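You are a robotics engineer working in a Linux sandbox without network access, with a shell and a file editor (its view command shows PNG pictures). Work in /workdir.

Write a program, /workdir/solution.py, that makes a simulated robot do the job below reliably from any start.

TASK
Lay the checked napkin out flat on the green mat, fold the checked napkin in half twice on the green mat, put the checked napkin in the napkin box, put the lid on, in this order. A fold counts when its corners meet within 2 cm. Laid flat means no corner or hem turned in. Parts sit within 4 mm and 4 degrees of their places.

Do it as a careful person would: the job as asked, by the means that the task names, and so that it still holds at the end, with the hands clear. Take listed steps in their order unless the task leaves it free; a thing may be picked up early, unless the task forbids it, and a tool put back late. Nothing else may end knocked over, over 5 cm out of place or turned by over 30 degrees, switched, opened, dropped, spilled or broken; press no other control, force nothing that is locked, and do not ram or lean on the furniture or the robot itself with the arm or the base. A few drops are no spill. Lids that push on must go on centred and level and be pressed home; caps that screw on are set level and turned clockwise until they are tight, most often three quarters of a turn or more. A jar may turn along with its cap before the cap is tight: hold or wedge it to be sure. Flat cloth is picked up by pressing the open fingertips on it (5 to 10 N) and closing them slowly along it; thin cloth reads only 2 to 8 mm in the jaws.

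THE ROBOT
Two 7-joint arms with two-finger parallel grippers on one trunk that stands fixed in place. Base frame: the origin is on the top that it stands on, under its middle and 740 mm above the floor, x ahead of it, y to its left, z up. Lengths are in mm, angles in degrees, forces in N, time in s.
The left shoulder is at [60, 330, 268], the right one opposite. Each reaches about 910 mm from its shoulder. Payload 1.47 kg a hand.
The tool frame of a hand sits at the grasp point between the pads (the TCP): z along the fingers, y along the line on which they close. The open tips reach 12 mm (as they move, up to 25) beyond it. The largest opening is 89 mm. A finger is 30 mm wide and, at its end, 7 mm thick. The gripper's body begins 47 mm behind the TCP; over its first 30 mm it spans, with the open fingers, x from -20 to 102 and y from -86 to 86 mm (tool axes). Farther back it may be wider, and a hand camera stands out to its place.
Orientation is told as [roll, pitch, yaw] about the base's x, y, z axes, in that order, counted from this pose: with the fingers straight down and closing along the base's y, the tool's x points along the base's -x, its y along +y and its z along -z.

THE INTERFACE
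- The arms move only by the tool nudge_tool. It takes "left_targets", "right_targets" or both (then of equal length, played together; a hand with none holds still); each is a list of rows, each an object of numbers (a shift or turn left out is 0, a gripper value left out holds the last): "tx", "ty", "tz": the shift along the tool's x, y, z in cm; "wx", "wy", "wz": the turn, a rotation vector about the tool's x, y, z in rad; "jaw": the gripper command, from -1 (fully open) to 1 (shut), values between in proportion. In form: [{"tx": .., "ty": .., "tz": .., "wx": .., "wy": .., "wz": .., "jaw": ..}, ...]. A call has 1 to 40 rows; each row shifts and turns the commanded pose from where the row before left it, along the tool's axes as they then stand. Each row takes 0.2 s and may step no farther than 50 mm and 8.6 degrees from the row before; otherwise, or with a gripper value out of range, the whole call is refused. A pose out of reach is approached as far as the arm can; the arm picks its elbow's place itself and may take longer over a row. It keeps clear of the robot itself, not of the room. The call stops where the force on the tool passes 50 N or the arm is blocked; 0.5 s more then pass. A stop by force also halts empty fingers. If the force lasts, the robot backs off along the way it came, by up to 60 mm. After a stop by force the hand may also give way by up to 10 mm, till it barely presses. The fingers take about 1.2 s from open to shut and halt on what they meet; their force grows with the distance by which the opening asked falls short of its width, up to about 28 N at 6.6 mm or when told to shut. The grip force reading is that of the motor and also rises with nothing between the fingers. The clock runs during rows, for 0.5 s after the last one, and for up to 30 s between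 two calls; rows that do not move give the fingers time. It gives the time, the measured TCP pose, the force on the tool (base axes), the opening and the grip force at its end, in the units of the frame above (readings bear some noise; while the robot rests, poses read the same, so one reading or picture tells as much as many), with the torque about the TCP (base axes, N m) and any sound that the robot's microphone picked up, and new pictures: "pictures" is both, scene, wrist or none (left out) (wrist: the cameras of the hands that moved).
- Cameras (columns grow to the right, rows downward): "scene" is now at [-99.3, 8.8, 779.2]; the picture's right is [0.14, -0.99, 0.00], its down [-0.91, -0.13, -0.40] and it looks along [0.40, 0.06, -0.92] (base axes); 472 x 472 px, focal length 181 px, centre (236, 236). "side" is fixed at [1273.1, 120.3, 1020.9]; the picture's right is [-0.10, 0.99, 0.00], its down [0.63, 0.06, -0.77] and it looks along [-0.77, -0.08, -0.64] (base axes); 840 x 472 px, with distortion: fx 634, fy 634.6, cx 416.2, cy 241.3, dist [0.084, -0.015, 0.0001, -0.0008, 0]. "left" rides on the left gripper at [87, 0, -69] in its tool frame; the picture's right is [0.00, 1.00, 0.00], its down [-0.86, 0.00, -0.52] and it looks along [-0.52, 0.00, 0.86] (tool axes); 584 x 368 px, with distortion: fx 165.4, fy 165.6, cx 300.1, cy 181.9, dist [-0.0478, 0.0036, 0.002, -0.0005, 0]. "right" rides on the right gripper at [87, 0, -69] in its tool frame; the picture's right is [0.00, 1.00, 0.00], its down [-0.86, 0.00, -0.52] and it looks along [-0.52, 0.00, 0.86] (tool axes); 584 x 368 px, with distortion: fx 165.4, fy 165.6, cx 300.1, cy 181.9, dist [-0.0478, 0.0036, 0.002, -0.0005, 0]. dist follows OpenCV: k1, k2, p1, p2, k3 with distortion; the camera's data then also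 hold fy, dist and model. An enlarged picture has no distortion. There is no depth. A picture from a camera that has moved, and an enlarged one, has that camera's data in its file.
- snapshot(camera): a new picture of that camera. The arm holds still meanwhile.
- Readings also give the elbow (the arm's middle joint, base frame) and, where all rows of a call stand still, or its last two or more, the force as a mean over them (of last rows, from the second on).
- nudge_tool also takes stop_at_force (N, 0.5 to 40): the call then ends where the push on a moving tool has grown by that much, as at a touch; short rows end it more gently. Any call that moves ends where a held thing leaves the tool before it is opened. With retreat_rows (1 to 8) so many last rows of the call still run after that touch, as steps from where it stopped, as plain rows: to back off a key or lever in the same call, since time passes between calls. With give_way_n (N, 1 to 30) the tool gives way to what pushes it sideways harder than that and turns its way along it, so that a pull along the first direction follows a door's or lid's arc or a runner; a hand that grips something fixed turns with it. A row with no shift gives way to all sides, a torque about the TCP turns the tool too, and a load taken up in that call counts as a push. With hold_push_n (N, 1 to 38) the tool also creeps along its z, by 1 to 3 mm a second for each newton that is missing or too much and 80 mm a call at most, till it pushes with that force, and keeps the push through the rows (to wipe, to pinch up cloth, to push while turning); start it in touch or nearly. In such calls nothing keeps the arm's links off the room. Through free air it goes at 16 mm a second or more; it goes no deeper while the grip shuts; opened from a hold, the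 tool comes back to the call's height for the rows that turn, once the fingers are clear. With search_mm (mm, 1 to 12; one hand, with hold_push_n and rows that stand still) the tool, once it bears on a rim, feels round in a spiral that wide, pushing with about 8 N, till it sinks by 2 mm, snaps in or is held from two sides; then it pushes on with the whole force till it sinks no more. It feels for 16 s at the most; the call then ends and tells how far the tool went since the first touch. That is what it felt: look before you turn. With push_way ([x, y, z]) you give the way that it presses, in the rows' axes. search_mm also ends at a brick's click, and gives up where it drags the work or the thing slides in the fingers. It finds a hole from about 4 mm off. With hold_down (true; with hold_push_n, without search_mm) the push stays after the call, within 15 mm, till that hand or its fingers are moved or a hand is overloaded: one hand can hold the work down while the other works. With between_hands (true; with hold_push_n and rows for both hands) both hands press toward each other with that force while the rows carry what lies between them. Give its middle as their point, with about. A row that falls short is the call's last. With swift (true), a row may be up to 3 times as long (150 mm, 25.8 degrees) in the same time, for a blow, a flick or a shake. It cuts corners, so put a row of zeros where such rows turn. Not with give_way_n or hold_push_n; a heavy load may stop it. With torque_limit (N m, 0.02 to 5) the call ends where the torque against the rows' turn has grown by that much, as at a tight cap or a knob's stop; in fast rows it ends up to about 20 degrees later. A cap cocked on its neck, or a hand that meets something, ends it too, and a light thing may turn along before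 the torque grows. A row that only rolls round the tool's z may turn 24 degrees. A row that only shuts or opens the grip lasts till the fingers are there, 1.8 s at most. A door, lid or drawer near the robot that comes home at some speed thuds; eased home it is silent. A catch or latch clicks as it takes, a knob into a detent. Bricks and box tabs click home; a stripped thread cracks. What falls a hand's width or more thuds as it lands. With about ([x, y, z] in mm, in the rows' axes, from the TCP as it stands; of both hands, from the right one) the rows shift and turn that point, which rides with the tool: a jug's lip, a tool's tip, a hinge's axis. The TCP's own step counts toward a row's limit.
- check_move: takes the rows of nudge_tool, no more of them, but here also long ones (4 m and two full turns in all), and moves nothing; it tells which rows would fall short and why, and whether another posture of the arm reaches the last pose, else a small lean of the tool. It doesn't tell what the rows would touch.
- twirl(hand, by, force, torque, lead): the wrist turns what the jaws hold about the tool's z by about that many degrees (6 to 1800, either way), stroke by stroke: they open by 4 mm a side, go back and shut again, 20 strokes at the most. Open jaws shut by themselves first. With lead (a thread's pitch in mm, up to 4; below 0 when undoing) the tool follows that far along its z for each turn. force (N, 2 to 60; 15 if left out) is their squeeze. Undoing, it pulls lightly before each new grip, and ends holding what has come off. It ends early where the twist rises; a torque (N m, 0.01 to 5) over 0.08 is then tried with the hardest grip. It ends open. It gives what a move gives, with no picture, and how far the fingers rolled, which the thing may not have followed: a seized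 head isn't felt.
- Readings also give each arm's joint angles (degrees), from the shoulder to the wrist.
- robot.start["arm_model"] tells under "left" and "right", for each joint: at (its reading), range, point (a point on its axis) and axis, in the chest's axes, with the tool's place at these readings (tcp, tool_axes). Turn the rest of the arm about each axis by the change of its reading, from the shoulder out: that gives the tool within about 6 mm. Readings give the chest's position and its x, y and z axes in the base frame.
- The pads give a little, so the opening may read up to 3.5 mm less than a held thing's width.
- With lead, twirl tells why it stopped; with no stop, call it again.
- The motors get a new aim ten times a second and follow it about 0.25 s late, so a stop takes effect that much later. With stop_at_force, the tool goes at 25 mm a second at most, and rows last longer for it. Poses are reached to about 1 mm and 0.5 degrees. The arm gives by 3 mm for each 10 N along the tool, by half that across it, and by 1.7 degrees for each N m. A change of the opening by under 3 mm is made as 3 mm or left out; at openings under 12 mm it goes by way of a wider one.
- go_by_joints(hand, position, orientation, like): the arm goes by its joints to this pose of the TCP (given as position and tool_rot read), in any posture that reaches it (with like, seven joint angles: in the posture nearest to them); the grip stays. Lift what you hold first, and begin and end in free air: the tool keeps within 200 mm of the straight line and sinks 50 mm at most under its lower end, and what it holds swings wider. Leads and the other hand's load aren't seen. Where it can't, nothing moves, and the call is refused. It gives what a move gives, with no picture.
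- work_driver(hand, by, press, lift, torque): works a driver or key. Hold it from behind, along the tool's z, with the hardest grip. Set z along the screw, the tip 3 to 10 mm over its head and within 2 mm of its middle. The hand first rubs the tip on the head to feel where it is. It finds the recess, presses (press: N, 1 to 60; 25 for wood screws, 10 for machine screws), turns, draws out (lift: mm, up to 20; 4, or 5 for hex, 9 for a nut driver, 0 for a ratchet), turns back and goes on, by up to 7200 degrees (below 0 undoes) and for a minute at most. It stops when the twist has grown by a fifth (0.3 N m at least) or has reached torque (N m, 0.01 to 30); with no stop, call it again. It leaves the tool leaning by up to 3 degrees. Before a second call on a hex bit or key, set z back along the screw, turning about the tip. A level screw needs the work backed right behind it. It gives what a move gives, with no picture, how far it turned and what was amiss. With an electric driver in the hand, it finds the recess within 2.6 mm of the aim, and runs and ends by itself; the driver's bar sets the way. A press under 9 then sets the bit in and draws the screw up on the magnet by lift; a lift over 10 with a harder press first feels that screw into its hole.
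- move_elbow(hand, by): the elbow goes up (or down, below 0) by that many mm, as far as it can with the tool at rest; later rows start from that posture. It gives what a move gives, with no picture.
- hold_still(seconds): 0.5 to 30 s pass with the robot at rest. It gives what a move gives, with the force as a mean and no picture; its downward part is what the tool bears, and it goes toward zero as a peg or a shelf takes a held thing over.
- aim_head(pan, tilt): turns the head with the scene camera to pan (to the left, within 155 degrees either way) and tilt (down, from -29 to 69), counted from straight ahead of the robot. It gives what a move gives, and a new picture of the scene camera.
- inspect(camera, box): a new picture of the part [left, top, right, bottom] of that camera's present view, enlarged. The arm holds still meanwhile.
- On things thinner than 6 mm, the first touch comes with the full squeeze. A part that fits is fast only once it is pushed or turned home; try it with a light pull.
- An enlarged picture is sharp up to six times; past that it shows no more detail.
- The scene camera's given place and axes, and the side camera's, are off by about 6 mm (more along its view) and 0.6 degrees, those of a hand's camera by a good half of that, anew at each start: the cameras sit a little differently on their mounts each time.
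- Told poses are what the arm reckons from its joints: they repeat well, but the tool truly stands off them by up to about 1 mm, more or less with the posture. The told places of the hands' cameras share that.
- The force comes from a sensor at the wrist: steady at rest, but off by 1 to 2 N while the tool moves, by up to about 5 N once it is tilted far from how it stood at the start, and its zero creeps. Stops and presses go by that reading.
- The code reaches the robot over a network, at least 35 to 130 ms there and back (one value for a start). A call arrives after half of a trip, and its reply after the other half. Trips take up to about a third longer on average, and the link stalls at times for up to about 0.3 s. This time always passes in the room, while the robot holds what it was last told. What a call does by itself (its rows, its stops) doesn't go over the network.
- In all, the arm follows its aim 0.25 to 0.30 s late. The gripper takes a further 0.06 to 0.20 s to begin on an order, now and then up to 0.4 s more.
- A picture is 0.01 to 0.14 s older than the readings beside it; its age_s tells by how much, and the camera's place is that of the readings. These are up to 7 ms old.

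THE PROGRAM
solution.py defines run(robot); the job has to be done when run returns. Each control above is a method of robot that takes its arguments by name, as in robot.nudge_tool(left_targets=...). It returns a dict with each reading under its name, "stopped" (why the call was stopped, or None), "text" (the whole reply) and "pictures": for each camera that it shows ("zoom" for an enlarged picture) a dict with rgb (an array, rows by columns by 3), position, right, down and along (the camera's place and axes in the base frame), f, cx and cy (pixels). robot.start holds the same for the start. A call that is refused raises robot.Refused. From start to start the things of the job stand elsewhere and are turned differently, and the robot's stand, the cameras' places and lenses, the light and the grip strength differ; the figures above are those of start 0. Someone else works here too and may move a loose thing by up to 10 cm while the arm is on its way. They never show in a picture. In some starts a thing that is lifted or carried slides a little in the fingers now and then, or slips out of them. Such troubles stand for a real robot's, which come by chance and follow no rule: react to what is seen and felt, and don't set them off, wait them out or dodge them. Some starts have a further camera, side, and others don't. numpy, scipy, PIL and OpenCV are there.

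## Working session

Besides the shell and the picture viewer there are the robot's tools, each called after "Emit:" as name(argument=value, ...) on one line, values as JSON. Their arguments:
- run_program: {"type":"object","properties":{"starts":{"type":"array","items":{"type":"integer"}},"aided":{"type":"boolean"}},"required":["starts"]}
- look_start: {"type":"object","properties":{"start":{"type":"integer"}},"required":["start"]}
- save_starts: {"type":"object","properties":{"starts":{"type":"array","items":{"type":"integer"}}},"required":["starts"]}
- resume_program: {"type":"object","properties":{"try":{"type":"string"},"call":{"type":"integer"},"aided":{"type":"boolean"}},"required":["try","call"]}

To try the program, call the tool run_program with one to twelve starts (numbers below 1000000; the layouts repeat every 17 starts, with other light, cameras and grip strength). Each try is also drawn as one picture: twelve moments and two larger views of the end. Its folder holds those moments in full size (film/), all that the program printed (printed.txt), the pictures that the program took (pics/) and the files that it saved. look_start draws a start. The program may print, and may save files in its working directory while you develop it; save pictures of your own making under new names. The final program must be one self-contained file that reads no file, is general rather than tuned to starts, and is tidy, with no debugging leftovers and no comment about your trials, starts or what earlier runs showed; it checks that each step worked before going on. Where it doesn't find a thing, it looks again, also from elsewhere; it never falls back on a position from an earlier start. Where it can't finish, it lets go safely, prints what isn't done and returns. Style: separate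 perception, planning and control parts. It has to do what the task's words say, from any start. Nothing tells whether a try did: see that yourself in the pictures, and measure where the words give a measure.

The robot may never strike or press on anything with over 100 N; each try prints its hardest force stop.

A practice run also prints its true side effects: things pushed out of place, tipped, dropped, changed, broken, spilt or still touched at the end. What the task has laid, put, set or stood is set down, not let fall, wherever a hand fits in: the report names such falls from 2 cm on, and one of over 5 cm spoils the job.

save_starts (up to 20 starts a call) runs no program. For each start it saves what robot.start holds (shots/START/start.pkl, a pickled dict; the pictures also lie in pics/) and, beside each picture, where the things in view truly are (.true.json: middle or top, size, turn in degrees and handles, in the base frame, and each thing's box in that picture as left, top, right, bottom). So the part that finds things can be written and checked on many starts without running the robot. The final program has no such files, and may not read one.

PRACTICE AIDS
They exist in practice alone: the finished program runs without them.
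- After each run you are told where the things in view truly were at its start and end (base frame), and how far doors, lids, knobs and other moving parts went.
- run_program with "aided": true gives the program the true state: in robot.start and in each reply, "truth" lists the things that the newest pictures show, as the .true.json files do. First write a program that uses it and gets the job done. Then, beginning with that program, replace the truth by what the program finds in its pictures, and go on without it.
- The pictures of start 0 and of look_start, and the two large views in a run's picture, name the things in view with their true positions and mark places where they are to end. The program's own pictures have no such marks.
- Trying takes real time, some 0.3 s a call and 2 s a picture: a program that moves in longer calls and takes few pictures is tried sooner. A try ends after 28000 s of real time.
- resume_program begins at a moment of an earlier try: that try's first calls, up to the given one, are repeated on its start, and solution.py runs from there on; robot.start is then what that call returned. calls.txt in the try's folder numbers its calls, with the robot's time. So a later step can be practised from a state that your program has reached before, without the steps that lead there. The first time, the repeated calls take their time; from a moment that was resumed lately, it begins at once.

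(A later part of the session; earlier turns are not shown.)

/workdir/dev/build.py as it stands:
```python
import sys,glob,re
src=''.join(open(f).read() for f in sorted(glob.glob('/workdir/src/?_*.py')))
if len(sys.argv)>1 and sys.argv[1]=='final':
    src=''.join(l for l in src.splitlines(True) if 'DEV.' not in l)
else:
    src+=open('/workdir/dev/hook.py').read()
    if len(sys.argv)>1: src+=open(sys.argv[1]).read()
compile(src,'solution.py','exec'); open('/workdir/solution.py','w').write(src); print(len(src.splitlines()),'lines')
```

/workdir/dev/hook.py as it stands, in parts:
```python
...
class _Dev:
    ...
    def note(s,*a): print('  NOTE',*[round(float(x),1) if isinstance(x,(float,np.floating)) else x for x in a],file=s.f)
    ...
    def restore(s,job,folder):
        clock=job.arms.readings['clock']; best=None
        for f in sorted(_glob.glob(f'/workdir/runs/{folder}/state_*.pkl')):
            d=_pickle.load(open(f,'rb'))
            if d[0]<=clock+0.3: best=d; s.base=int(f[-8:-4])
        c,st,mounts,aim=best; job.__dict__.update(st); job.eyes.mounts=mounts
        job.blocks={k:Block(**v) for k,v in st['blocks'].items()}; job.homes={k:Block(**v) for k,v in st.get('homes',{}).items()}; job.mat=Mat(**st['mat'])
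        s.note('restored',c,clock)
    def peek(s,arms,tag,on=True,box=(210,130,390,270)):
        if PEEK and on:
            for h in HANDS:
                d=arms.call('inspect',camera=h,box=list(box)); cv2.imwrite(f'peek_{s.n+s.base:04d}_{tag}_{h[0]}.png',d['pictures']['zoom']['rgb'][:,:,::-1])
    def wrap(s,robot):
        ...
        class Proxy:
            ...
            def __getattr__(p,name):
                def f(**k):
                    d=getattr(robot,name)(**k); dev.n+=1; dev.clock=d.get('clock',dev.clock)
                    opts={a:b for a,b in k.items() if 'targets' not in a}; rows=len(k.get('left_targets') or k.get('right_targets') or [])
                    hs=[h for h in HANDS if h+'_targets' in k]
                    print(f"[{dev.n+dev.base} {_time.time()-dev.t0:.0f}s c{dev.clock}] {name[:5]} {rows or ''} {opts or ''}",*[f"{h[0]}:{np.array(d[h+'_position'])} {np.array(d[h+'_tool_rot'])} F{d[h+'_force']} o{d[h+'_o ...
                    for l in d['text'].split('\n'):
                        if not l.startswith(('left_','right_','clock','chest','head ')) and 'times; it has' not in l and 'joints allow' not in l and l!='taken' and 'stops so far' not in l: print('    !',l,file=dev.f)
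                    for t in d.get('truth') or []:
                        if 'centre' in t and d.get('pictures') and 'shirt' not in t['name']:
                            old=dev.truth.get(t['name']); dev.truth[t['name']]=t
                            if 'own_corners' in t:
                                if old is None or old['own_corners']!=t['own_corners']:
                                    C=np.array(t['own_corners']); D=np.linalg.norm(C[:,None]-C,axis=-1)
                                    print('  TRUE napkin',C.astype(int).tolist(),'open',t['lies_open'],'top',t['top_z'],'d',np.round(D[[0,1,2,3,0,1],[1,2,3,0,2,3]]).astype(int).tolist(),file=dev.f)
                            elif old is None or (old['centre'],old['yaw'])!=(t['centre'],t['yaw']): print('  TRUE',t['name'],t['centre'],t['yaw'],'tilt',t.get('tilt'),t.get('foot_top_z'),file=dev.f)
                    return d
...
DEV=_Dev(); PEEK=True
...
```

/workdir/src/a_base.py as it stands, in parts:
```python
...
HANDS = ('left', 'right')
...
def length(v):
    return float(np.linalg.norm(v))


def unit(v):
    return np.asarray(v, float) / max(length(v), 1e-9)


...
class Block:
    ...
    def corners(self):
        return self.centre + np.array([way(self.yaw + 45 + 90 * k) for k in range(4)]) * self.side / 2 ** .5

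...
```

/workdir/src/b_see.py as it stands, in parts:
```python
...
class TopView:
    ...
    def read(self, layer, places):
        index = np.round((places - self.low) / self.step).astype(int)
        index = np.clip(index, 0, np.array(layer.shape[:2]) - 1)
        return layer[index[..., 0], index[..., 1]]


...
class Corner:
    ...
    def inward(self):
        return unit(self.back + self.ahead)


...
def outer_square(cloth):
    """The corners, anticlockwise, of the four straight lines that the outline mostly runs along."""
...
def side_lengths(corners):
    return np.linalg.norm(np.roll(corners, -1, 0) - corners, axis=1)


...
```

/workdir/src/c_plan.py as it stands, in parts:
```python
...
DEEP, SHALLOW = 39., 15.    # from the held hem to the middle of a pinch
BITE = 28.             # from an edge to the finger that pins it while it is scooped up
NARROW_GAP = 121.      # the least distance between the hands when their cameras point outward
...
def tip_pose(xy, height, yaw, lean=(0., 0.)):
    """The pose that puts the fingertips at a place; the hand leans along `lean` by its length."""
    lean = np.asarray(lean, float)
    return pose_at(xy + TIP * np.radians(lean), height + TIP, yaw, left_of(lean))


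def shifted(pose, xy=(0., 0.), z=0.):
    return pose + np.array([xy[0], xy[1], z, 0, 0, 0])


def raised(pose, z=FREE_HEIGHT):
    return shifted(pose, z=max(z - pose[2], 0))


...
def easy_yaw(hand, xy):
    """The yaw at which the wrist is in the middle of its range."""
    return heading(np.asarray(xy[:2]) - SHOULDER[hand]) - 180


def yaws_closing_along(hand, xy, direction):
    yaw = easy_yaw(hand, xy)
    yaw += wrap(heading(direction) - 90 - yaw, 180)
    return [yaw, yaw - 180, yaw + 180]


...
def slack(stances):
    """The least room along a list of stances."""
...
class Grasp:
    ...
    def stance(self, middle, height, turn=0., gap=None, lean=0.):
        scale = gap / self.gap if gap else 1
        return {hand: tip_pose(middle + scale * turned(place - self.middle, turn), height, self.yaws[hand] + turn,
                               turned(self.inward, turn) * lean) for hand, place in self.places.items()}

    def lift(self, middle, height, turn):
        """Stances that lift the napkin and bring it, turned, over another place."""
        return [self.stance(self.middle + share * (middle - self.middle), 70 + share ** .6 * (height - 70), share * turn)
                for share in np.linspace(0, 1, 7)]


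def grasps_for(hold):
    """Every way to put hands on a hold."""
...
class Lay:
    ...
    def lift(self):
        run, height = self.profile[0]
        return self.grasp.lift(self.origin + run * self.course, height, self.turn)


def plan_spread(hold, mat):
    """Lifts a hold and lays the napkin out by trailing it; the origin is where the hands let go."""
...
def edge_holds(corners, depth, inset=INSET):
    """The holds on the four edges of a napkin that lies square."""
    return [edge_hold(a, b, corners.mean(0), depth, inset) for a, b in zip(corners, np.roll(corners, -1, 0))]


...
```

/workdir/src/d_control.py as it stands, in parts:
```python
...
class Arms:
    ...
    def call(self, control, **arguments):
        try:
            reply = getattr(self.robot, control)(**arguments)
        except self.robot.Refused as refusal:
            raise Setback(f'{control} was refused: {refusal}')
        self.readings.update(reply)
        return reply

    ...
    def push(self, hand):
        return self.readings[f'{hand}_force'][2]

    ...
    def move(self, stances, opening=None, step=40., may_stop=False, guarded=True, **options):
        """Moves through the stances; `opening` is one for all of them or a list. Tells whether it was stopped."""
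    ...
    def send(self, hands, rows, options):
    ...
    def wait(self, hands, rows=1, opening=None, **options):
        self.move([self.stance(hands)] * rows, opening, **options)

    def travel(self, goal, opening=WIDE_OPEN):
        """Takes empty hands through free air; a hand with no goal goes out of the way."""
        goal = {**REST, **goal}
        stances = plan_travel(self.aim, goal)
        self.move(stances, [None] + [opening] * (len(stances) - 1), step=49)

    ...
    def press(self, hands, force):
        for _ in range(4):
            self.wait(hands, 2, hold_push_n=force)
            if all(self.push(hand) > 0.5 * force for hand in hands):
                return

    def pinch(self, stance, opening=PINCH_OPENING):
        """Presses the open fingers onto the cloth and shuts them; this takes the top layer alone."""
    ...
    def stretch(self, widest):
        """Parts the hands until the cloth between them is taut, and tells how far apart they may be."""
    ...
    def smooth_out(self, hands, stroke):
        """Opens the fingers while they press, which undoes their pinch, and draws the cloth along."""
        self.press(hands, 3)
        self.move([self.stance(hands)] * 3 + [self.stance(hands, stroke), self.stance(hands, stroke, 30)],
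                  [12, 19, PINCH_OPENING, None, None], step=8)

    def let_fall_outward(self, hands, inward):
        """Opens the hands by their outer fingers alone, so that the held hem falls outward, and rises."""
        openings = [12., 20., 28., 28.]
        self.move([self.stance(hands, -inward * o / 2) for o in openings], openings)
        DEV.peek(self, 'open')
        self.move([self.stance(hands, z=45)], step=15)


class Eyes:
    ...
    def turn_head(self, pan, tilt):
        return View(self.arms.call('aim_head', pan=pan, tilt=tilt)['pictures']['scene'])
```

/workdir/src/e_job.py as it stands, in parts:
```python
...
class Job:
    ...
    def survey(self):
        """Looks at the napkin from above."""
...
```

View /workdir/v/m.png

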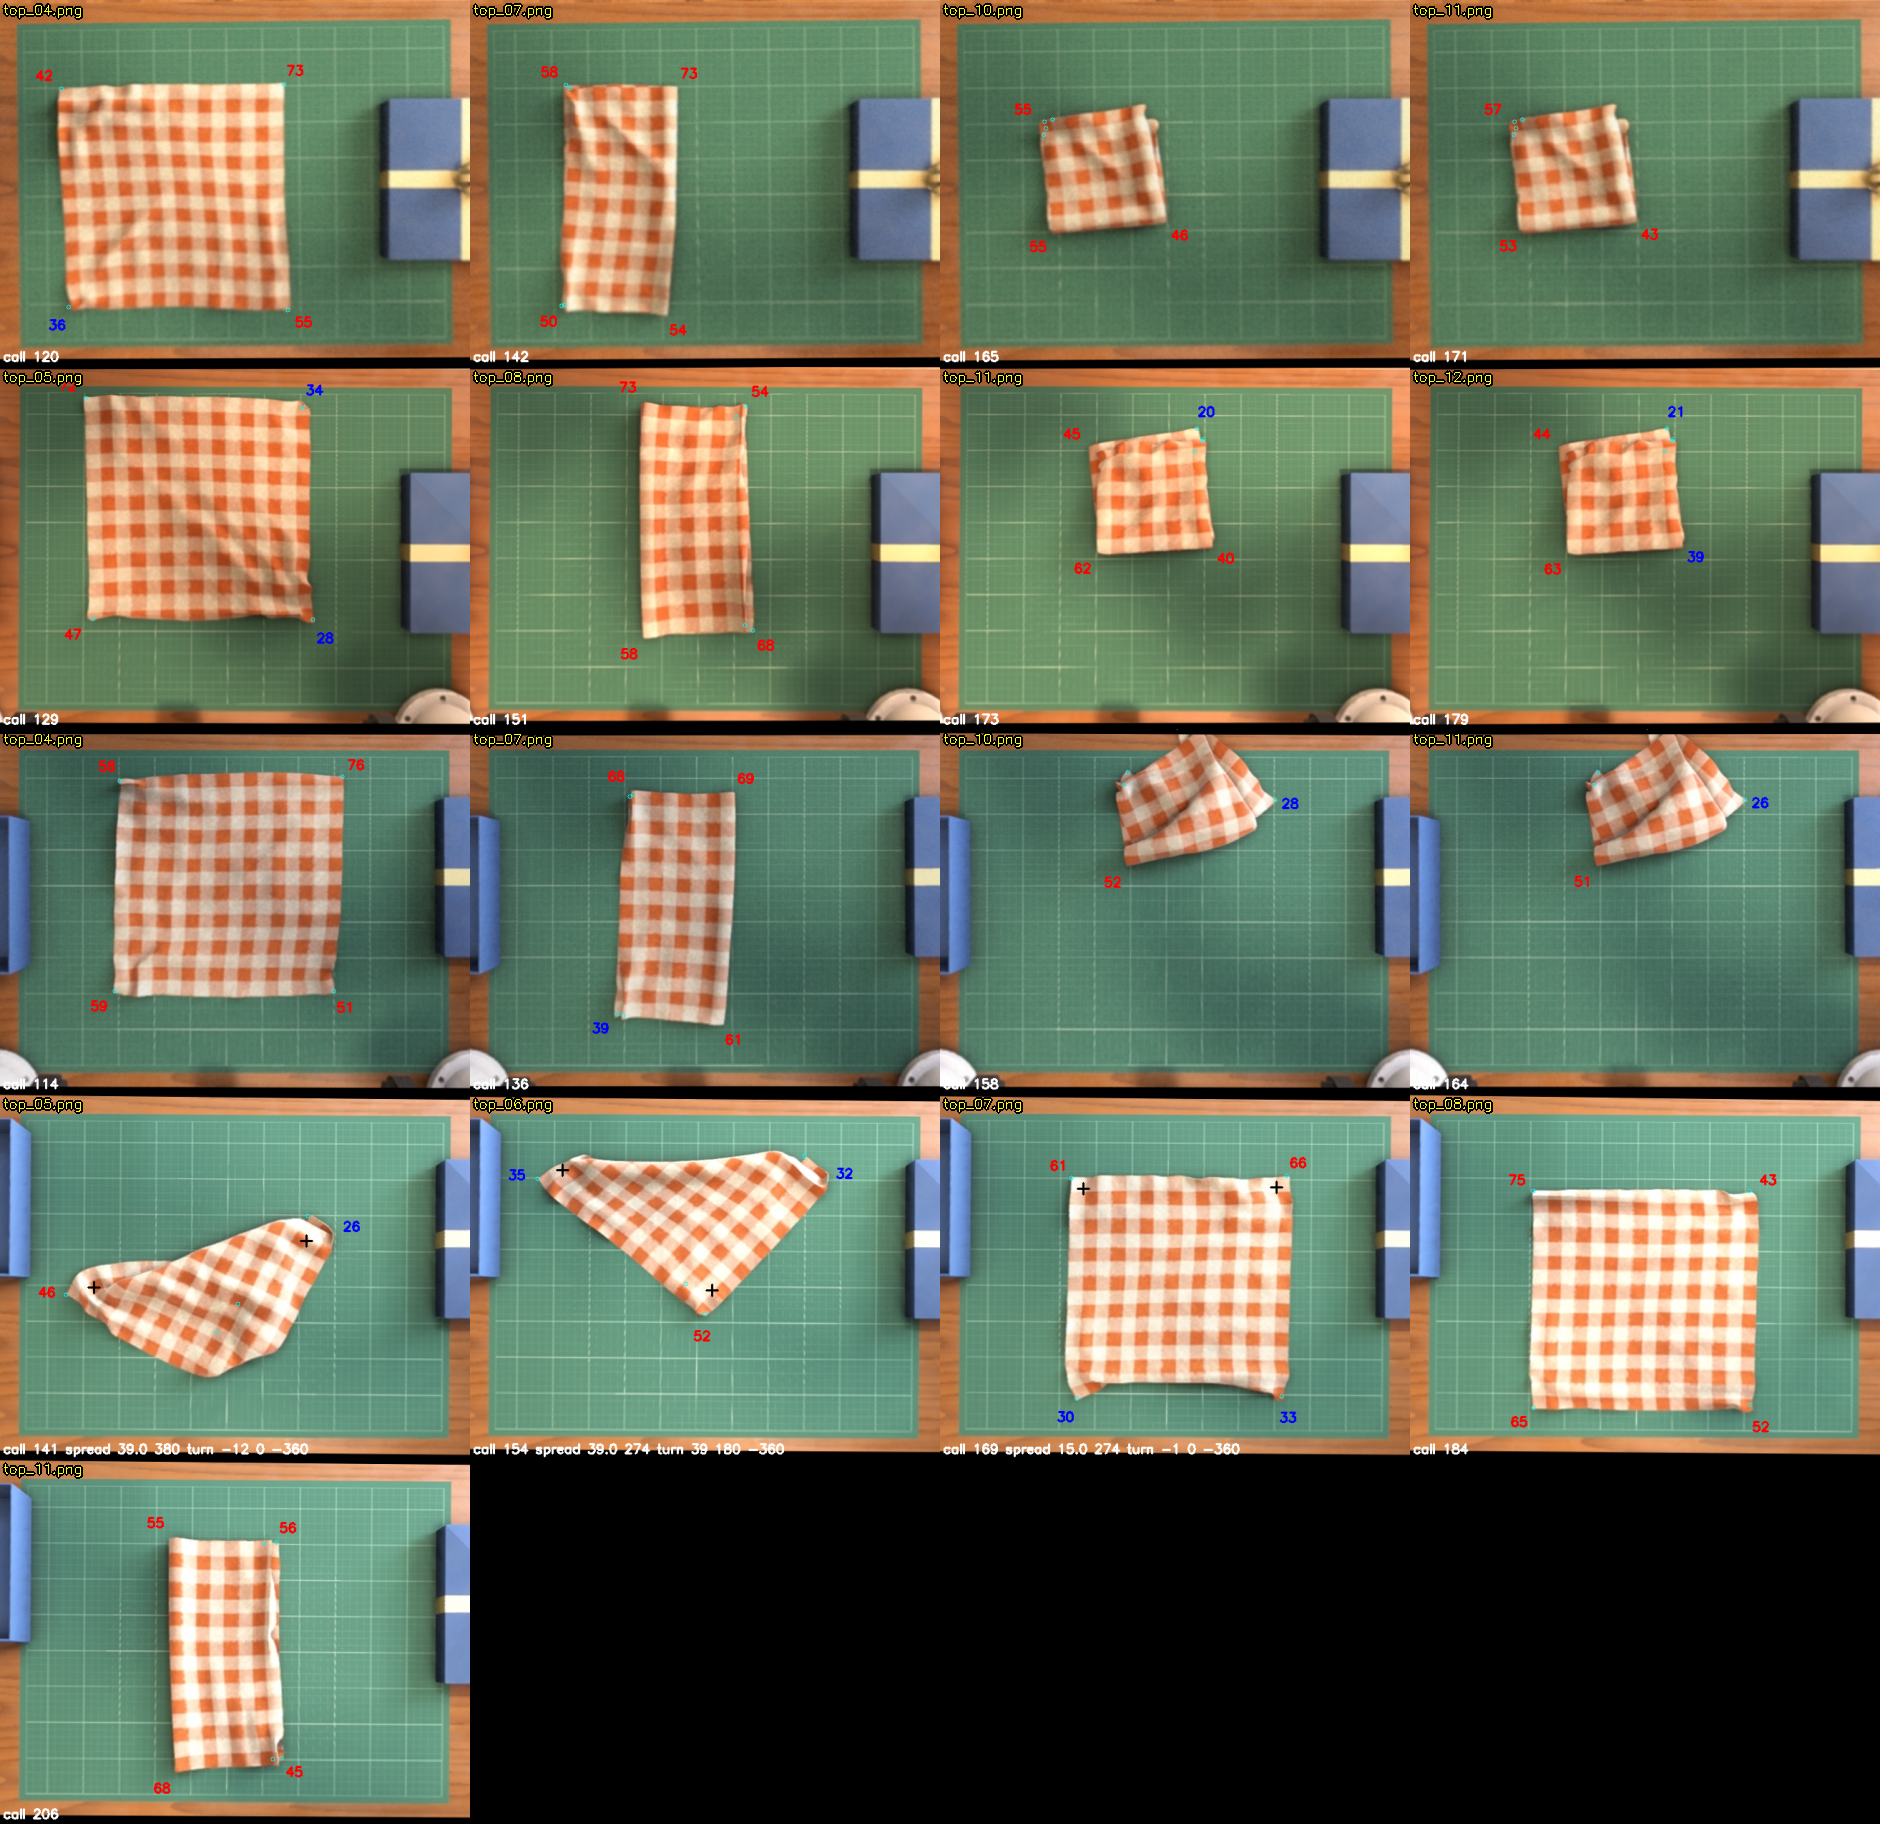

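```bash
cd /workdir; grep -n -m1 -B8 -A22 "SETBACK" runs/022_start4/log.txt | cut -c1-330; echo; grep -n -m1 -B5 -A10 "SETBACK" runs/022_start12/log.txt | cut -c1-330
```

```text
120-[94 451s c131.4] nudge 10 {'stop_at_force': 2.5} l:[ 124.8 -175.4  310.3] [   0.1    0.  -154. ] F[1.6, -0.4, 0.2] o1.9 g28 j[73, -16, 120] r:[ 510.4 -174.2  309.9] [  0.    0.1 -34.9] F[-1.6, 0.1, -0.4] o1.9 g28 j[3, 0, -126]
121-    ! stopped in row 10 (left hand): the force on the tool changed by as much as was asked; the commanded pose now lies on the row's line, as far along as the tool got
122-  NOTE gap 326.9 -> 380.1
123-[95 502s c136.9] nudge 22  l:[125.7 120.4  28. ] [   0.1    0.  -154. ] F[1.1, -0.4, 0.5] o1.9 g28 j[32, 30, 80] r:[506.3 120.   27.4] [  0.2  -0.2 -35.4] F[-1.4, 0.0, 0.1] o1.9 g28 j[11, -10, -93]
124-[96 509s c137.9] nudge 2 {'hold_push_n': 3} l:[126.2 120.2  27.4] [   0.1    0.  -154. ] F[0.6, 0.0, 2.9] o1.9 g28 j[32, 29, 80] r:[506.2 119.7  26.1] [  0.3  -0.1 -35.4] F[-1.2, 0.4, 2.3] o1.9 g28 j[11, -10, -93]
125-[97 535s c142.5] nudge 11  l:[125.5 145.2  57.2] [   0.2    0.  -154.1] F[-0.4, -0.4, 0.3] o25.5 g0 j[-41, -41, 122] r:[506.1 144.1  53.9] [ -0.1  -0.4 -35.5] F[0.3, 0.0, -0.2] o25.8 g0 j[11, -10, -92]
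126-[98 541s c145.5] nudge 23  l:[ 92.6 171.1 133. ] [   0.3   -0.2 -158. ] F[-0.3, -0.1, 0.2] o88.9 g0 j[-49, -50, 148] r:[524.6 124.5 155.5] [  2.1  -0.6 -58.1] F[0.3, 1.0, 1.8] o88.9 g0 j[8, -6, -74]
127-    ! stopped in row 9 (left hand): the arm was blocked (arm near the robot's body); the commanded pose is now the measured one
128:  NOTE SETBACK stopped in row 9 (left hand): the arm was blocked (arm near the robot's body); the commanded pose is now the measured one
129-[99 544s c147.5] nudge 2  l:[ 92.7 171.1 132.9] [   0.4   -0.2 -158. ] F[-0.2, -0.1, 0.3] o25.5 g0 j[-49, -50, 148] r:[524.8 121.9 150.7] [  1.6  -0.8 -58.2] F[0.1, 0.2, -0.2] o26.2 g0 j[8, -7, -74]
130-[100 545s c148.2] nudge 1  l:[ 92.7 171.1 132.9] [   0.3   -0.2 -158. ] F[-0.3, -0.3, 0.2] o25.5 g0 j[-49, -50, 148] r:[524.8 121.9 150.7] [  1.6  -0.8 -58.2] F[0.2, -0.1, -0.2] o26.2 g0 j[8, -7, -74]
131-[101 547s c149.6] nudge 17  l:[126.8 210.2 150.1] [  -0.2   -0.4 -161.3] F[17.3, -26.2, -7.7] o70.3 g0 j[-41, -42, 129] r:[468.   97.2 194.6] [  3.6  -0.2 -82.6] F[0.1, 0.1, -0.4] o88.9 g0 j[4, -5, -48]
132-    ! left hand out of reach, approached as far as the arm can: row 4 (row 4: the arm would meet the robot's body; short by 23.0 mm and 1.0 degrees)
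133-  NOTE SETBACK the left hand fell short of its aim
134-[102 550s c151.6] nudge 2  l:[122.1 215.2 150.5] [   0.4   -0.3 -161.1] F[0.0, -0.2, 0.3] o26.2 g0 j[-39, -40, 129] r:[468.   97.4 194.7] [  3.6  -0.2 -82.6] F[0.2, -0.1, -0.2] o25.5 g0 j[4, -5, -48]
135-[103 552s c152.4] nudge 1  l:[122.1 215.2 150.5] [   0.4   -0.3 -161.1] F[-0.1, -0.3, 0.4] o26.2 g0 j[-39, -40, 129] r:[468.   97.5 194.7] [  3.6  -0.2 -82.6] F[0.2, 0.1, -0.4] o25.5 g0 j[4, -5, -48]
136-[104 555s c153.9] nudge 14  l:[128.5 212.1 152.7] [  -0.9   -1.2 -162.2] F[14.8, -17.1, -2.2] o85.9 g0 j[-42, -41, 127] r:[449.1  89.  209.6] [  4.4   0.2 -90.7] F[0.2, 0.0, -0.2] o88.9 g0 j[4, -5, -38]
137-    ! left hand out of reach, approached as far as the arm can: row 2 (row 2: the arm would meet the robot's body; short by 26.0 mm and 1.0 degrees)
138-  NOTE SETBACK the left hand fell short of its aim
139-[105 557s c155.9] nudge 2  l:[123.  216.8 151.6] [   0.3   -0.1 -161.4] F[0.0, -0.2, 0.3] o26.2 g0 j[-38, -40, 128] r:[449.2  88.8 209.6] [  4.4   0.2 -90.7] F[0.1, -0.1, -0.2] o25.5 g0 j[4, -5, -38]
140-[106 558s c156.7] nudge 1  l:[123.  216.8 151.6] [   0.3   -0.1 -161.4] F[-0.2, -0.2, 0.4] o26.2 g0 j[-38, -40, 128] r:[449.1  88.8 209.6] [  4.4   0.2 -90.7] F[0.3, 0.3, 0.0] o25.5 g0 j[4, -5, -38]
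141-[107 561s c158.2] nudge 13  l:[128.6 213.7 153. ] [  -1.    -1.2 -162.3] F[14.7, -17.1, -2.1] o85.9 g0 j[-41, -41, 127] r:[429.6  81.5 224.4] [  5.2   0.9 -98.5] F[0.0, 0.1, -0.3] o88.9 g0 j[3, -5, -29]
142-    ! left hand out of reach, approached as far as the arm can: row 2 (row 2: the arm would meet the robot's body; short by 29.0 mm and 2.0 degrees)
143-  NOTE SETBACK the left hand fell short of its aim
144-[108 563s c160.2] nudge 2  l:[123.5 217.4 151.8] [   0.4   -0.2 -161.2] F[-0.3, 0.0, 0.2] o25.8 g0 j[-38, -40, 128] r:[429.7  81.5 224.3] [  5.2   0.8 -98.5] F[0.2, 0.1, -0.3] o26.2 g0 j[3, -5, -29]
145-[109 565s c160.9] nudge 1  l:[123.5 217.4 151.9] [   0.4   -0.2 -161.2] F[-0.4, -0.1, 0.2] o25.8 g0 j[-38, -40, 128] r:[429.7  81.5 224.3] [  5.2   0.8 -98.5] F[0.1, 0.0, -0.3] o26.2 g0 j[3, -5, -29]
146-[110 568s c162.7] nudge 12  l:[129.4 217.1 154.1] [  -0.9   -1.4 -162.5] F[15.7, -16.0, -0.8] o86.3 g0 j[-41, -41, 127] r:[411.1  73.6 238.6] [   5.6    1.9 -106.8] F[0.3, 0.3, -0.5] o88.9 g0 j[3, -6, -20]
147-    ! left hand out of reach, approached as far as the arm can: row 2 (row 2: the arm would meet the robot's body; short by 31.0 mm and 2.0 degrees)
148-  NOTE SETBACK the left hand fell short of its aim
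149-[111 570s c164.8] nudge 2  l:[125.3 219.7 153.1] [   0.3   -0.1 -161.7] F[-0.4, -0.1, 0.5] o25.8 g0 j[-38, -39, 128] r:[411.1  73.7 238.6] [   5.6    1.9 -106.8] F[0.3, 0.2, -0.4] o26.2 g0 j[3, -6, -20]
150-[112 571s c165.6] nudge 1  l:[125.4 219.7 153.2] [   0.3   -0.1 -161.7] F[-0.4, 0.1, 0.5] o25.8 g0 j[-38, -39, 128] r:[411.1  73.7 238.5] [   5.6    1.9 -106.8] F[0.0, 0.2, -0.2] o26.2 g0 j[3, -6, -20]

157-[121 1042s c209.0] nudge 22  l:[150.4 120.2  27.7] [  -0.1   -0.1 -151.2] F[1.2, -0.1, 0.8] o2.3 g5 j[38, 33, 74] r:[478.9 120.4  29.1] [ -0.1   0.  -13.5] F[-1.7, -0.2, 1.3] o2.3 g4 j[-32, 30, -137]
158-[122 1048s c210.1] nudge 2 {'hold_push_n': 3} l:[150.9 119.7  27.1] [   0.    -0.1 -151.2] F[0.8, -0.3, 1.6] o2.3 g5 j[38, 33, 74] r:[478.4 119.8  27.5] [  0.   -0.1 -13.5] F[-1.7, -0.4, 2.1] o2.3 g4 j[-32, 30, -137]
159-[123 1066s c214.3] nudge 11  l:[150.1 145.1  56.3] [   0.2   -0.1 -151.2] F[0.1, -0.2, -0.3] o26.5 g0 j[22, 22, 79] r:[478.9 144.7  56.9] [  0.   -0.1 -13.5] F[-0.4, 0.1, -0.6] o25.5 g0 j[-32, 28, -133]
160-[124 1071s c216.7] nudge 25  l:[119.8 176.9 136.4] [   0.6   -0.2 -156. ] F[0.1, -0.2, -0.2] o88.8 g0 j[16, 16, 79] r:[496.5 121.8 156.5] [  1.8  -1.3 -42.1] F[-0.4, 0.5, 0.5] o88.8 g0 j[-42, 27, -107]
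161-    ! stopped in row 9 (left hand): the arm was blocked (arm near the robot's body); the commanded pose is now the measured one
162:  NOTE SETBACK stopped in row 9 (left hand): the arm was blocked (arm near the robot's body); the commanded pose is now the measured one
163-[125 1074s c218.8] nudge 2  l:[119.9 177.  136.3] [   0.6   -0.2 -156. ] F[-0.1, -0.1, -0.2] o25.5 g0 j[16, 16, 79] r:[497.3 119.2 153.7] [  1.5  -1.4 -42.2] F[-0.2, -0.2, -0.1] o26.0 g0 j[-42, 27, -107]
164-[126 1075s c219.6] nudge 1  l:[119.9 177.  136.3] [   0.6   -0.2 -156. ] F[-0.2, -0.2, -0.1] o25.5 g0 j[16, 16, 79] r:[497.4 119.2 153.7] [  1.5  -1.4 -42.2] F[-0.2, -0.1, -0.1] o26.0 g0 j[-42, 27, -107]
165-[127 1082s c224.1] nudge 19  l:[300.9 479.9 259.8] [  -0.3   -0.3 -180. ] F[-0.1, -0.4, -0.1] o88.8 g0 j[-46, -41, 12] r:[241.    0.7 370.9] [   0.2   11.9 -179.8] F[0.1, -0.2, -0.8] o88.8 g0 j[-130, 36, 25]
166-[128 1083s c224.1] snaps  {'camera': 'right'}
167-  TRUE napkin [[118, 134, 1], [348, -27, 2], [471, 173, 1], [326, -58, 1]] open 0.45 top 26.0 d [281, 235, 273, 283, 355, 38]
168-[129 1084s c224.1] inspe  {'camera': 'right', 'box': [186, 37, 453, 219]}
169-  NOTE STAGE unfold call 129
170-  NOTE flat? [245.4 120.6 191.9 421. ] stray 46.7 short 18.8 skew 52.3 area 215.0
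171-  NOTE plan spread 39.0 274 turn -47 -90 -280
172-[130 1087s c227.5] nudge 11  l:[485.3 165.6 109.7] [   0.1    0.  -108.6] F[-0.1, 0.0, -0.1] o32.0 g0 j[-47, 11, 85] r:[307.7 -21.6 109.6] [  -0.2    0.1 -138.5] F[-0.3, -0.1, -0.7] o32.0 g0 j[-96, 44, -23]
```

```bash
cd /workdir; grep -h "^    !" runs/02[0-2]_start*/log.txt | sed -e 's/[0-9.]\+/N/g' | cut -c1-170 | sort | uniq -c | sort -rn | head -20; tail -3 runs/022_start4/calls.txt | cut -c1-300; grep -l check_move runs/*/solution.py dev/*.py | tail -3
```

```text
     28     ! stopped in row N (left hand): the force on the tool changed by as much as was asked; the commanded pose now lies on the row's line, as far along as the tool got
     25     ! stopped in row N (right hand): the force on the tool changed by as much as was asked; the commanded pose now lies on the row's line, as far along as the tool got
     11     ! stopped in row N (right hand): the held thing left the tool; the commanded pose is now the measured one
     10     ! stopped in row N (left hand): the held thing left the tool; the commanded pose is now the measured one
      9     ! left hand out of reach, approached as far as the arm can: row N (row N: the arm would meet the robot's body; short by N mm and N degrees)
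      3     ! stopped in row N (left hand): the arm was blocked (arm near the robot's body); the commanded pose is now the measured one
      2     ! stopped in row N (left hand): the force on the tool passed its limit at N N (the readings are from after the stop); the commanded pose is now the measured one
      2     ! right hand out of reach, approached as far as the arm can: row N (row N: the arm would meet the robot's body; short by N mm and N degrees)
      1     ! left hand out of reach, approached as far as the arm can: row N (row N: the arm would meet the other arm; short by N mm and N degrees)
172 250.7 s nudge_tool
173 250.8 s snapshot
174 252.2 s nudge_tool
runs/018_start3/solution.py
runs/019_start3/solution.py
dev/ctl0.py
```

```bash
cd /workdir; python3 - <<'E'
import re
s=open('dev/hook.py').read()
s=s.replace("F{d[h+'_force']} o{","F{d[h+'_force']} M{d[h+'_moment']} o{")
open('dev/hook.py','w').write(s)
E
cat > dev/x23.py <<'E'

def probe(arms, hand, xy, opening, yaw, tag):
    arms.move([{hand: tip_pose(xy, 25, yaw)}], opening)
    arms.move([{hand: tip_pose(xy, 5.5, yaw)}]*2)
    for k in range(14):
        arms.move([arms.stance([hand], z=-1.2)] * 3)
        DEV.note('probe', tag, opening, arms.readings[hand+'_position'][2], arms.push(hand))
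        if arms.push(hand) > 10: break
    arms.move([arms.stance([hand], z=20)])

def scoop2(arms, grasp, pin_places, opening, h, force, verbose=True):
    u = grasp.inward
    def pose(hand, o, z):
        lean = min(np.degrees(np.arcsin(h / (o + 7))), 13)
        return tip_pose(pin_places[hand] - u * o / 2, z + (o / 2 + 7) * np.sin(np.radians(lean)) - 0.0016 * o * o * 0.75, grasp.yaws[hand], -u * lean)
    hands = list(pin_places)
    arms.travel({hand: raised(pose(hand, opening, 0)) for hand in hands}, opening)
    arms.move([{hand: pose(hand, opening, z) for hand in hands} for z in (18, 3)])
    arms.press(hands, force); arms.wait(hands, 3, hold_push_n=force)
    base = {hand: arms.aim[hand] - pose(hand, opening, 0) for hand in hands}
    for hand in hands: base[hand][3:] = 0
    DEV.note('base', base)
    DEV.peek(arms, 'pressed')
    steps = list(np.arange(opening - 5, 11, -5)) + [0.]
    for k, o in enumerate(steps):
        st = {hand: pose(hand, max(o, 4), 0) + base[hand] for hand in hands}
        arms.move([st] * (3 if o else 5), o)
        if k in (2, 4): DEV.peek(arms, f'o{o:.0f}')
    arms.move([arms.stance(hands, z=14)], may_stop=True)
    arms.move([{hand: tip_pose(pin_places[hand] + u * 25, 70, grasp.yaws[hand]) for hand in hands}], may_stop=True)
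    DEV.note('RESULT', opening, h, force, [arms.opening(hand) for hand in hands])
    DEV.peek(arms, 'lifted', box=(170, 90, 430, 300))
    arms.move([{hand: tip_pose(pin_places[hand] + u * s, z, grasp.yaws[hand]) for hand in hands} for s, z in ((-10, 25), (-15, 4))], step=15, may_stop=True)
    arms.let_fall_outward(hands, u)

def exp_scoop(job):
    arms = job.arms
    c = job.corners; mid = c.mean(0)
    arms.travel({'left': tip_pose(mid + [0, 115], 90, -220)}, 0)
    probe(arms, 'left', mid + [0, 115], 0, -220, 'mat')
    probe(arms, 'left', mid + [0, 115], 20, -220, 'mat')
    probe(arms, 'left', mid + [0, 115], 40, -220, 'mat')
    probe(arms, 'left', mid + [0, 45], 0, -220, 'two')
    for end, opening, h, force in ((0, 38, 3.5, 8), (1, 38, 5, 8), (0, 38, 2.5, 14)):
        c = outer_square(job.survey())
        inset = (side_lengths(c).min() - NARROW_GAP) / 2
        holds = sorted([hold for hold in edge_holds(c, BITE, inset) if length(np.subtract(*hold.places)) < 200], key=lambda hold: hold.inward[0])
        grasp = next(grasps_for(holds[end]), None)
        if grasp is None: DEV.note('no grasp'); continue
        scoop2(arms, grasp, grasp.places, opening, h, force)
    job.survey()

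def look_hanging(job, tag):
    for cam, box in (('scene', (130, 90, 350, 310)), ('side', (250, 60, 600, 400))):
        try:
            d = job.arms.call('inspect', camera=cam, box=list(box))
            cv2.imwrite(f'peek_{DEV.n+DEV.base:04d}_{tag}_{cam}.png', d['pictures']['zoom']['rgb'][:, :, ::-1])
        except Setback as e: DEV.note(e)

def swift(arms, offsets):
    base = arms.stance(HANDS)
    rows = [({h: shifted(p, o[:2], o[2]) for h, p in base.items()}, None) for o in offsets]
    DEV.note('swift', arms.send(list(HANDS), rows, dict(swift=True)))

def iron(job, corners, k):
    arms = job.arms
    corner, out = corners[k], unit(corners[k] - corners[k - 2])
    best = None
    for hand, other in itertools.permutations(HANDS):
        for yaw, back, turn in itertools.product(yaws_closing_along(hand, corner, out), (250, 300), range(-120, 121, 30)):
            pin = corner - back * out
            pin = tip_pose(pin, 0, easy_yaw(other, pin) + turn)
            st = [{hand: tip_pose(corner + r * out, 0, yaw), other: pin} for r in (-90, 12)]
            s = min(slack(st), 40) - 0.02 * abs(turn)
            if best is None or s > best[0]: best = s, hand, other, st
    s, hand, other, st = best
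    DEV.note('iron', k, s, hand)
    if s < 0: return
    arms.travel({h: raised(p) for h, p in st[0].items()}, 0)
    arms.move([{h: shifted(p, z=z) for h, p in st[0].items()} for z in (14, 3)])
    arms.press([other], 8); arms.press([hand], 3)
    arms.move([arms.stance([hand], z=0.3 * (arms.push(hand) - 1))] * 2)
    for r in range(3):
        d = arms.call('inspect', camera=hand, box=[190, 110, 410, 290]); cv2.imwrite(f'peek_{DEV.n+DEV.base:04d}_iron{k}_{hand[0]}.png', d['pictures']['zoom']['rgb'][:, :, ::-1])
        arms.move([arms.stance([hand], 34 * out)], step=8)
    arms.move([arms.stance(HANDS, z=40)])

def exp_ear(job):
    arms = job.arms
    job.eyes.turn_head(0, 50)
    for flip in (False, True):
        cloth = job.survey(); c = outer_square(cloth)
        hold = min(edge_holds(c, SHALLOW), key=lambda hold: hold.inward[0])
        lay = plan_spread(hold, job.mat)
        DEV.note('lay', lay.turn, lay.course, lay.origin)
        arms.pinch(lay.grasp.stance(lay.grasp.middle, 0))
        g = lay.grasp
        arms.move(g.lift(np.array([380., 0.]), 350, 0))
        gap = arms.stretch(hold.span + 14)
        arms.move([g.stance(np.array([380., 0.]), 350, 0, gap - 10)])
        look_hanging(job, 'hang')
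        if not flip:
            swift(arms, [(50, 0, 0), (50, 0, 0), (-50, 0, 0), (-50, 0, 0), (50, 0, 0), (50, 0, 0), (-50, 0, 0), (-50, 0, 0), (0, 0, 0)])
            arms.wait(HANDS, 8); look_hanging(job, 'shaken')
            swift(arms, [(0, 0, 50), (0, 0, 50), (0, 0, -30), (0, 0, 50), (0, 0, -30), (0, 0, 50), (0, 0, 0)])
            arms.wait(HANDS, 8); look_hanging(job, 'jerked')
            arms.move([g.stance(np.array([x, 0.]), z, 0, gap) for x, z in ((190, 320), (195, 285), (260, 262), (330, 165), (420, 30), (445, 5), (450, 3))], step=24)
            arms.smooth_out(HANDS, np.array([20., 0.]))
        else:
            arms.move([g.stance(np.array([x, 0.]), z, 0, gap) for x, z in ((520, 320), (515, 285), (450, 262), (350, 165), (240, 30), (205, 5), (200, 3))], step=24)
            arms.smooth_out(HANDS, np.array([-20., 0.]))
    cloth = job.survey(); c = outer_square(cloth)
    for k in range(4):
        iron(job, c, k)
        job.survey()

def experiment(robot):
    job = Job(robot)
    if robot.start['clock'] < 230:
        DEV.restore(job, '022_start3'); exp_scoop(job)
    else:
        DEV.restore(job, '022_start0'); exp_ear(job)
E
grep -E "^(136|174) " runs/022_start3/calls.txt runs/022_start0/calls.txt; python3 dev/build.py dev/x23.py
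```

```text
runs/022_start3/calls.txt:136 207.1 s inspect
runs/022_start3/calls.txt:174 264.7 s nudge_tool
runs/022_start0/calls.txt:136 236.5 s inspect
runs/022_start0/calls.txt:174 308.3 s inspect
1712 lines
```

Emit:
resume_program(try="022_start3", call=136, aided=true)

```text
start 3: the program ran to its end; ended at 317 s after 105 calls; force stops 0; side effects: none; picture: runs/023_start3/film.png
truly, at the start (base frame, mm): checked napkin middle [316.0, 19.0, 19.0], its own corners [[391.0, -25.0, 1.0], [338.0, 65.0, 1.0], [356.0, 58.0, 36.0], [243.0, -88.0, 6.0]], 22% lying open; green mat top [315.0, 0.0, 0.0], turned 90.0 degrees; napkin box top [345.0, 248.0, 4.0], turned -158.0 degrees; napkin box middle [345.0, 248.0, 20.0], turned -158.0 degrees; bow lid middle [368.0, -260.0, 22.0], turned -38.0 degrees
truly, at the end (base frame, mm): checked napkin middle [338.0, 34.0, 3.0], its own corners [[497.0, 92.0, 14.0], [189.0, 103.0, 6.0], [182.0, 112.0, 8.0], [489.0, 96.0, 4.0]], 48% lying open; green mat top [315.0, 0.0, 0.0], turned 90.0 degrees; napkin box top [339.0, 385.0, 4.0], turned -180.0 degrees; napkin box middle [339.0, 385.0, 20.0], turned -180.0 degrees; bow lid middle [364.0, -385.0, 22.0], turned 0.0 degrees
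```

Emit:
resume_program(try="022_start0", call=174, aided=true)

```text
start 0: the program ran to its end; ended at 438 s after 86 calls; force stops 0; side effects: none; picture: runs/024_start0/film.png
truly, at the start (base frame, mm): checked napkin middle [336.0, -126.0, 21.0], its own corners [[425.0, -151.0, 1.0], [345.0, -53.0, 2.0], [364.0, -71.0, 24.0], [273.0, -226.0, 24.0]], 20% lying open; green mat top [265.0, -100.0, 0.0], turned 90.0 degrees; napkin box top [253.0, 158.0, 4.0], turned -163.0 degrees; napkin box middle [253.0, 158.0, 20.0], turned -163.0 degrees; bow lid middle [307.0, -322.0, 22.0], turned -24.0 degrees
truly, at the end (base frame, mm): checked napkin middle [351.0, 11.0, 2.0], its own corners [[484.0, -144.0, 1.0], [255.0, -124.0, 17.0], [256.0, 162.0, 9.0], [498.0, 147.0, 15.0]], 79% lying open; green mat top [265.0, -100.0, 0.0], turned 90.0 degrees; napkin box top [314.0, 364.0, 4.0], turned -180.0 degrees; napkin box middle [314.0, 364.0, 20.0], turned -180.0 degrees; bow lid middle [313.0, -405.0, 22.0], turned 0.0 degrees
```

```bash
cd /workdir; ls -ld --time-style=full-iso runs/02[3-9]*
```

```text
drwxr-xr-x 4 agent agent 4096 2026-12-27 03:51:04.269320757 +0000 runs/023_start3
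drwxr-xr-x 4 agent agent 4096 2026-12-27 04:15:04.453389607 +0000 runs/024_start0
```

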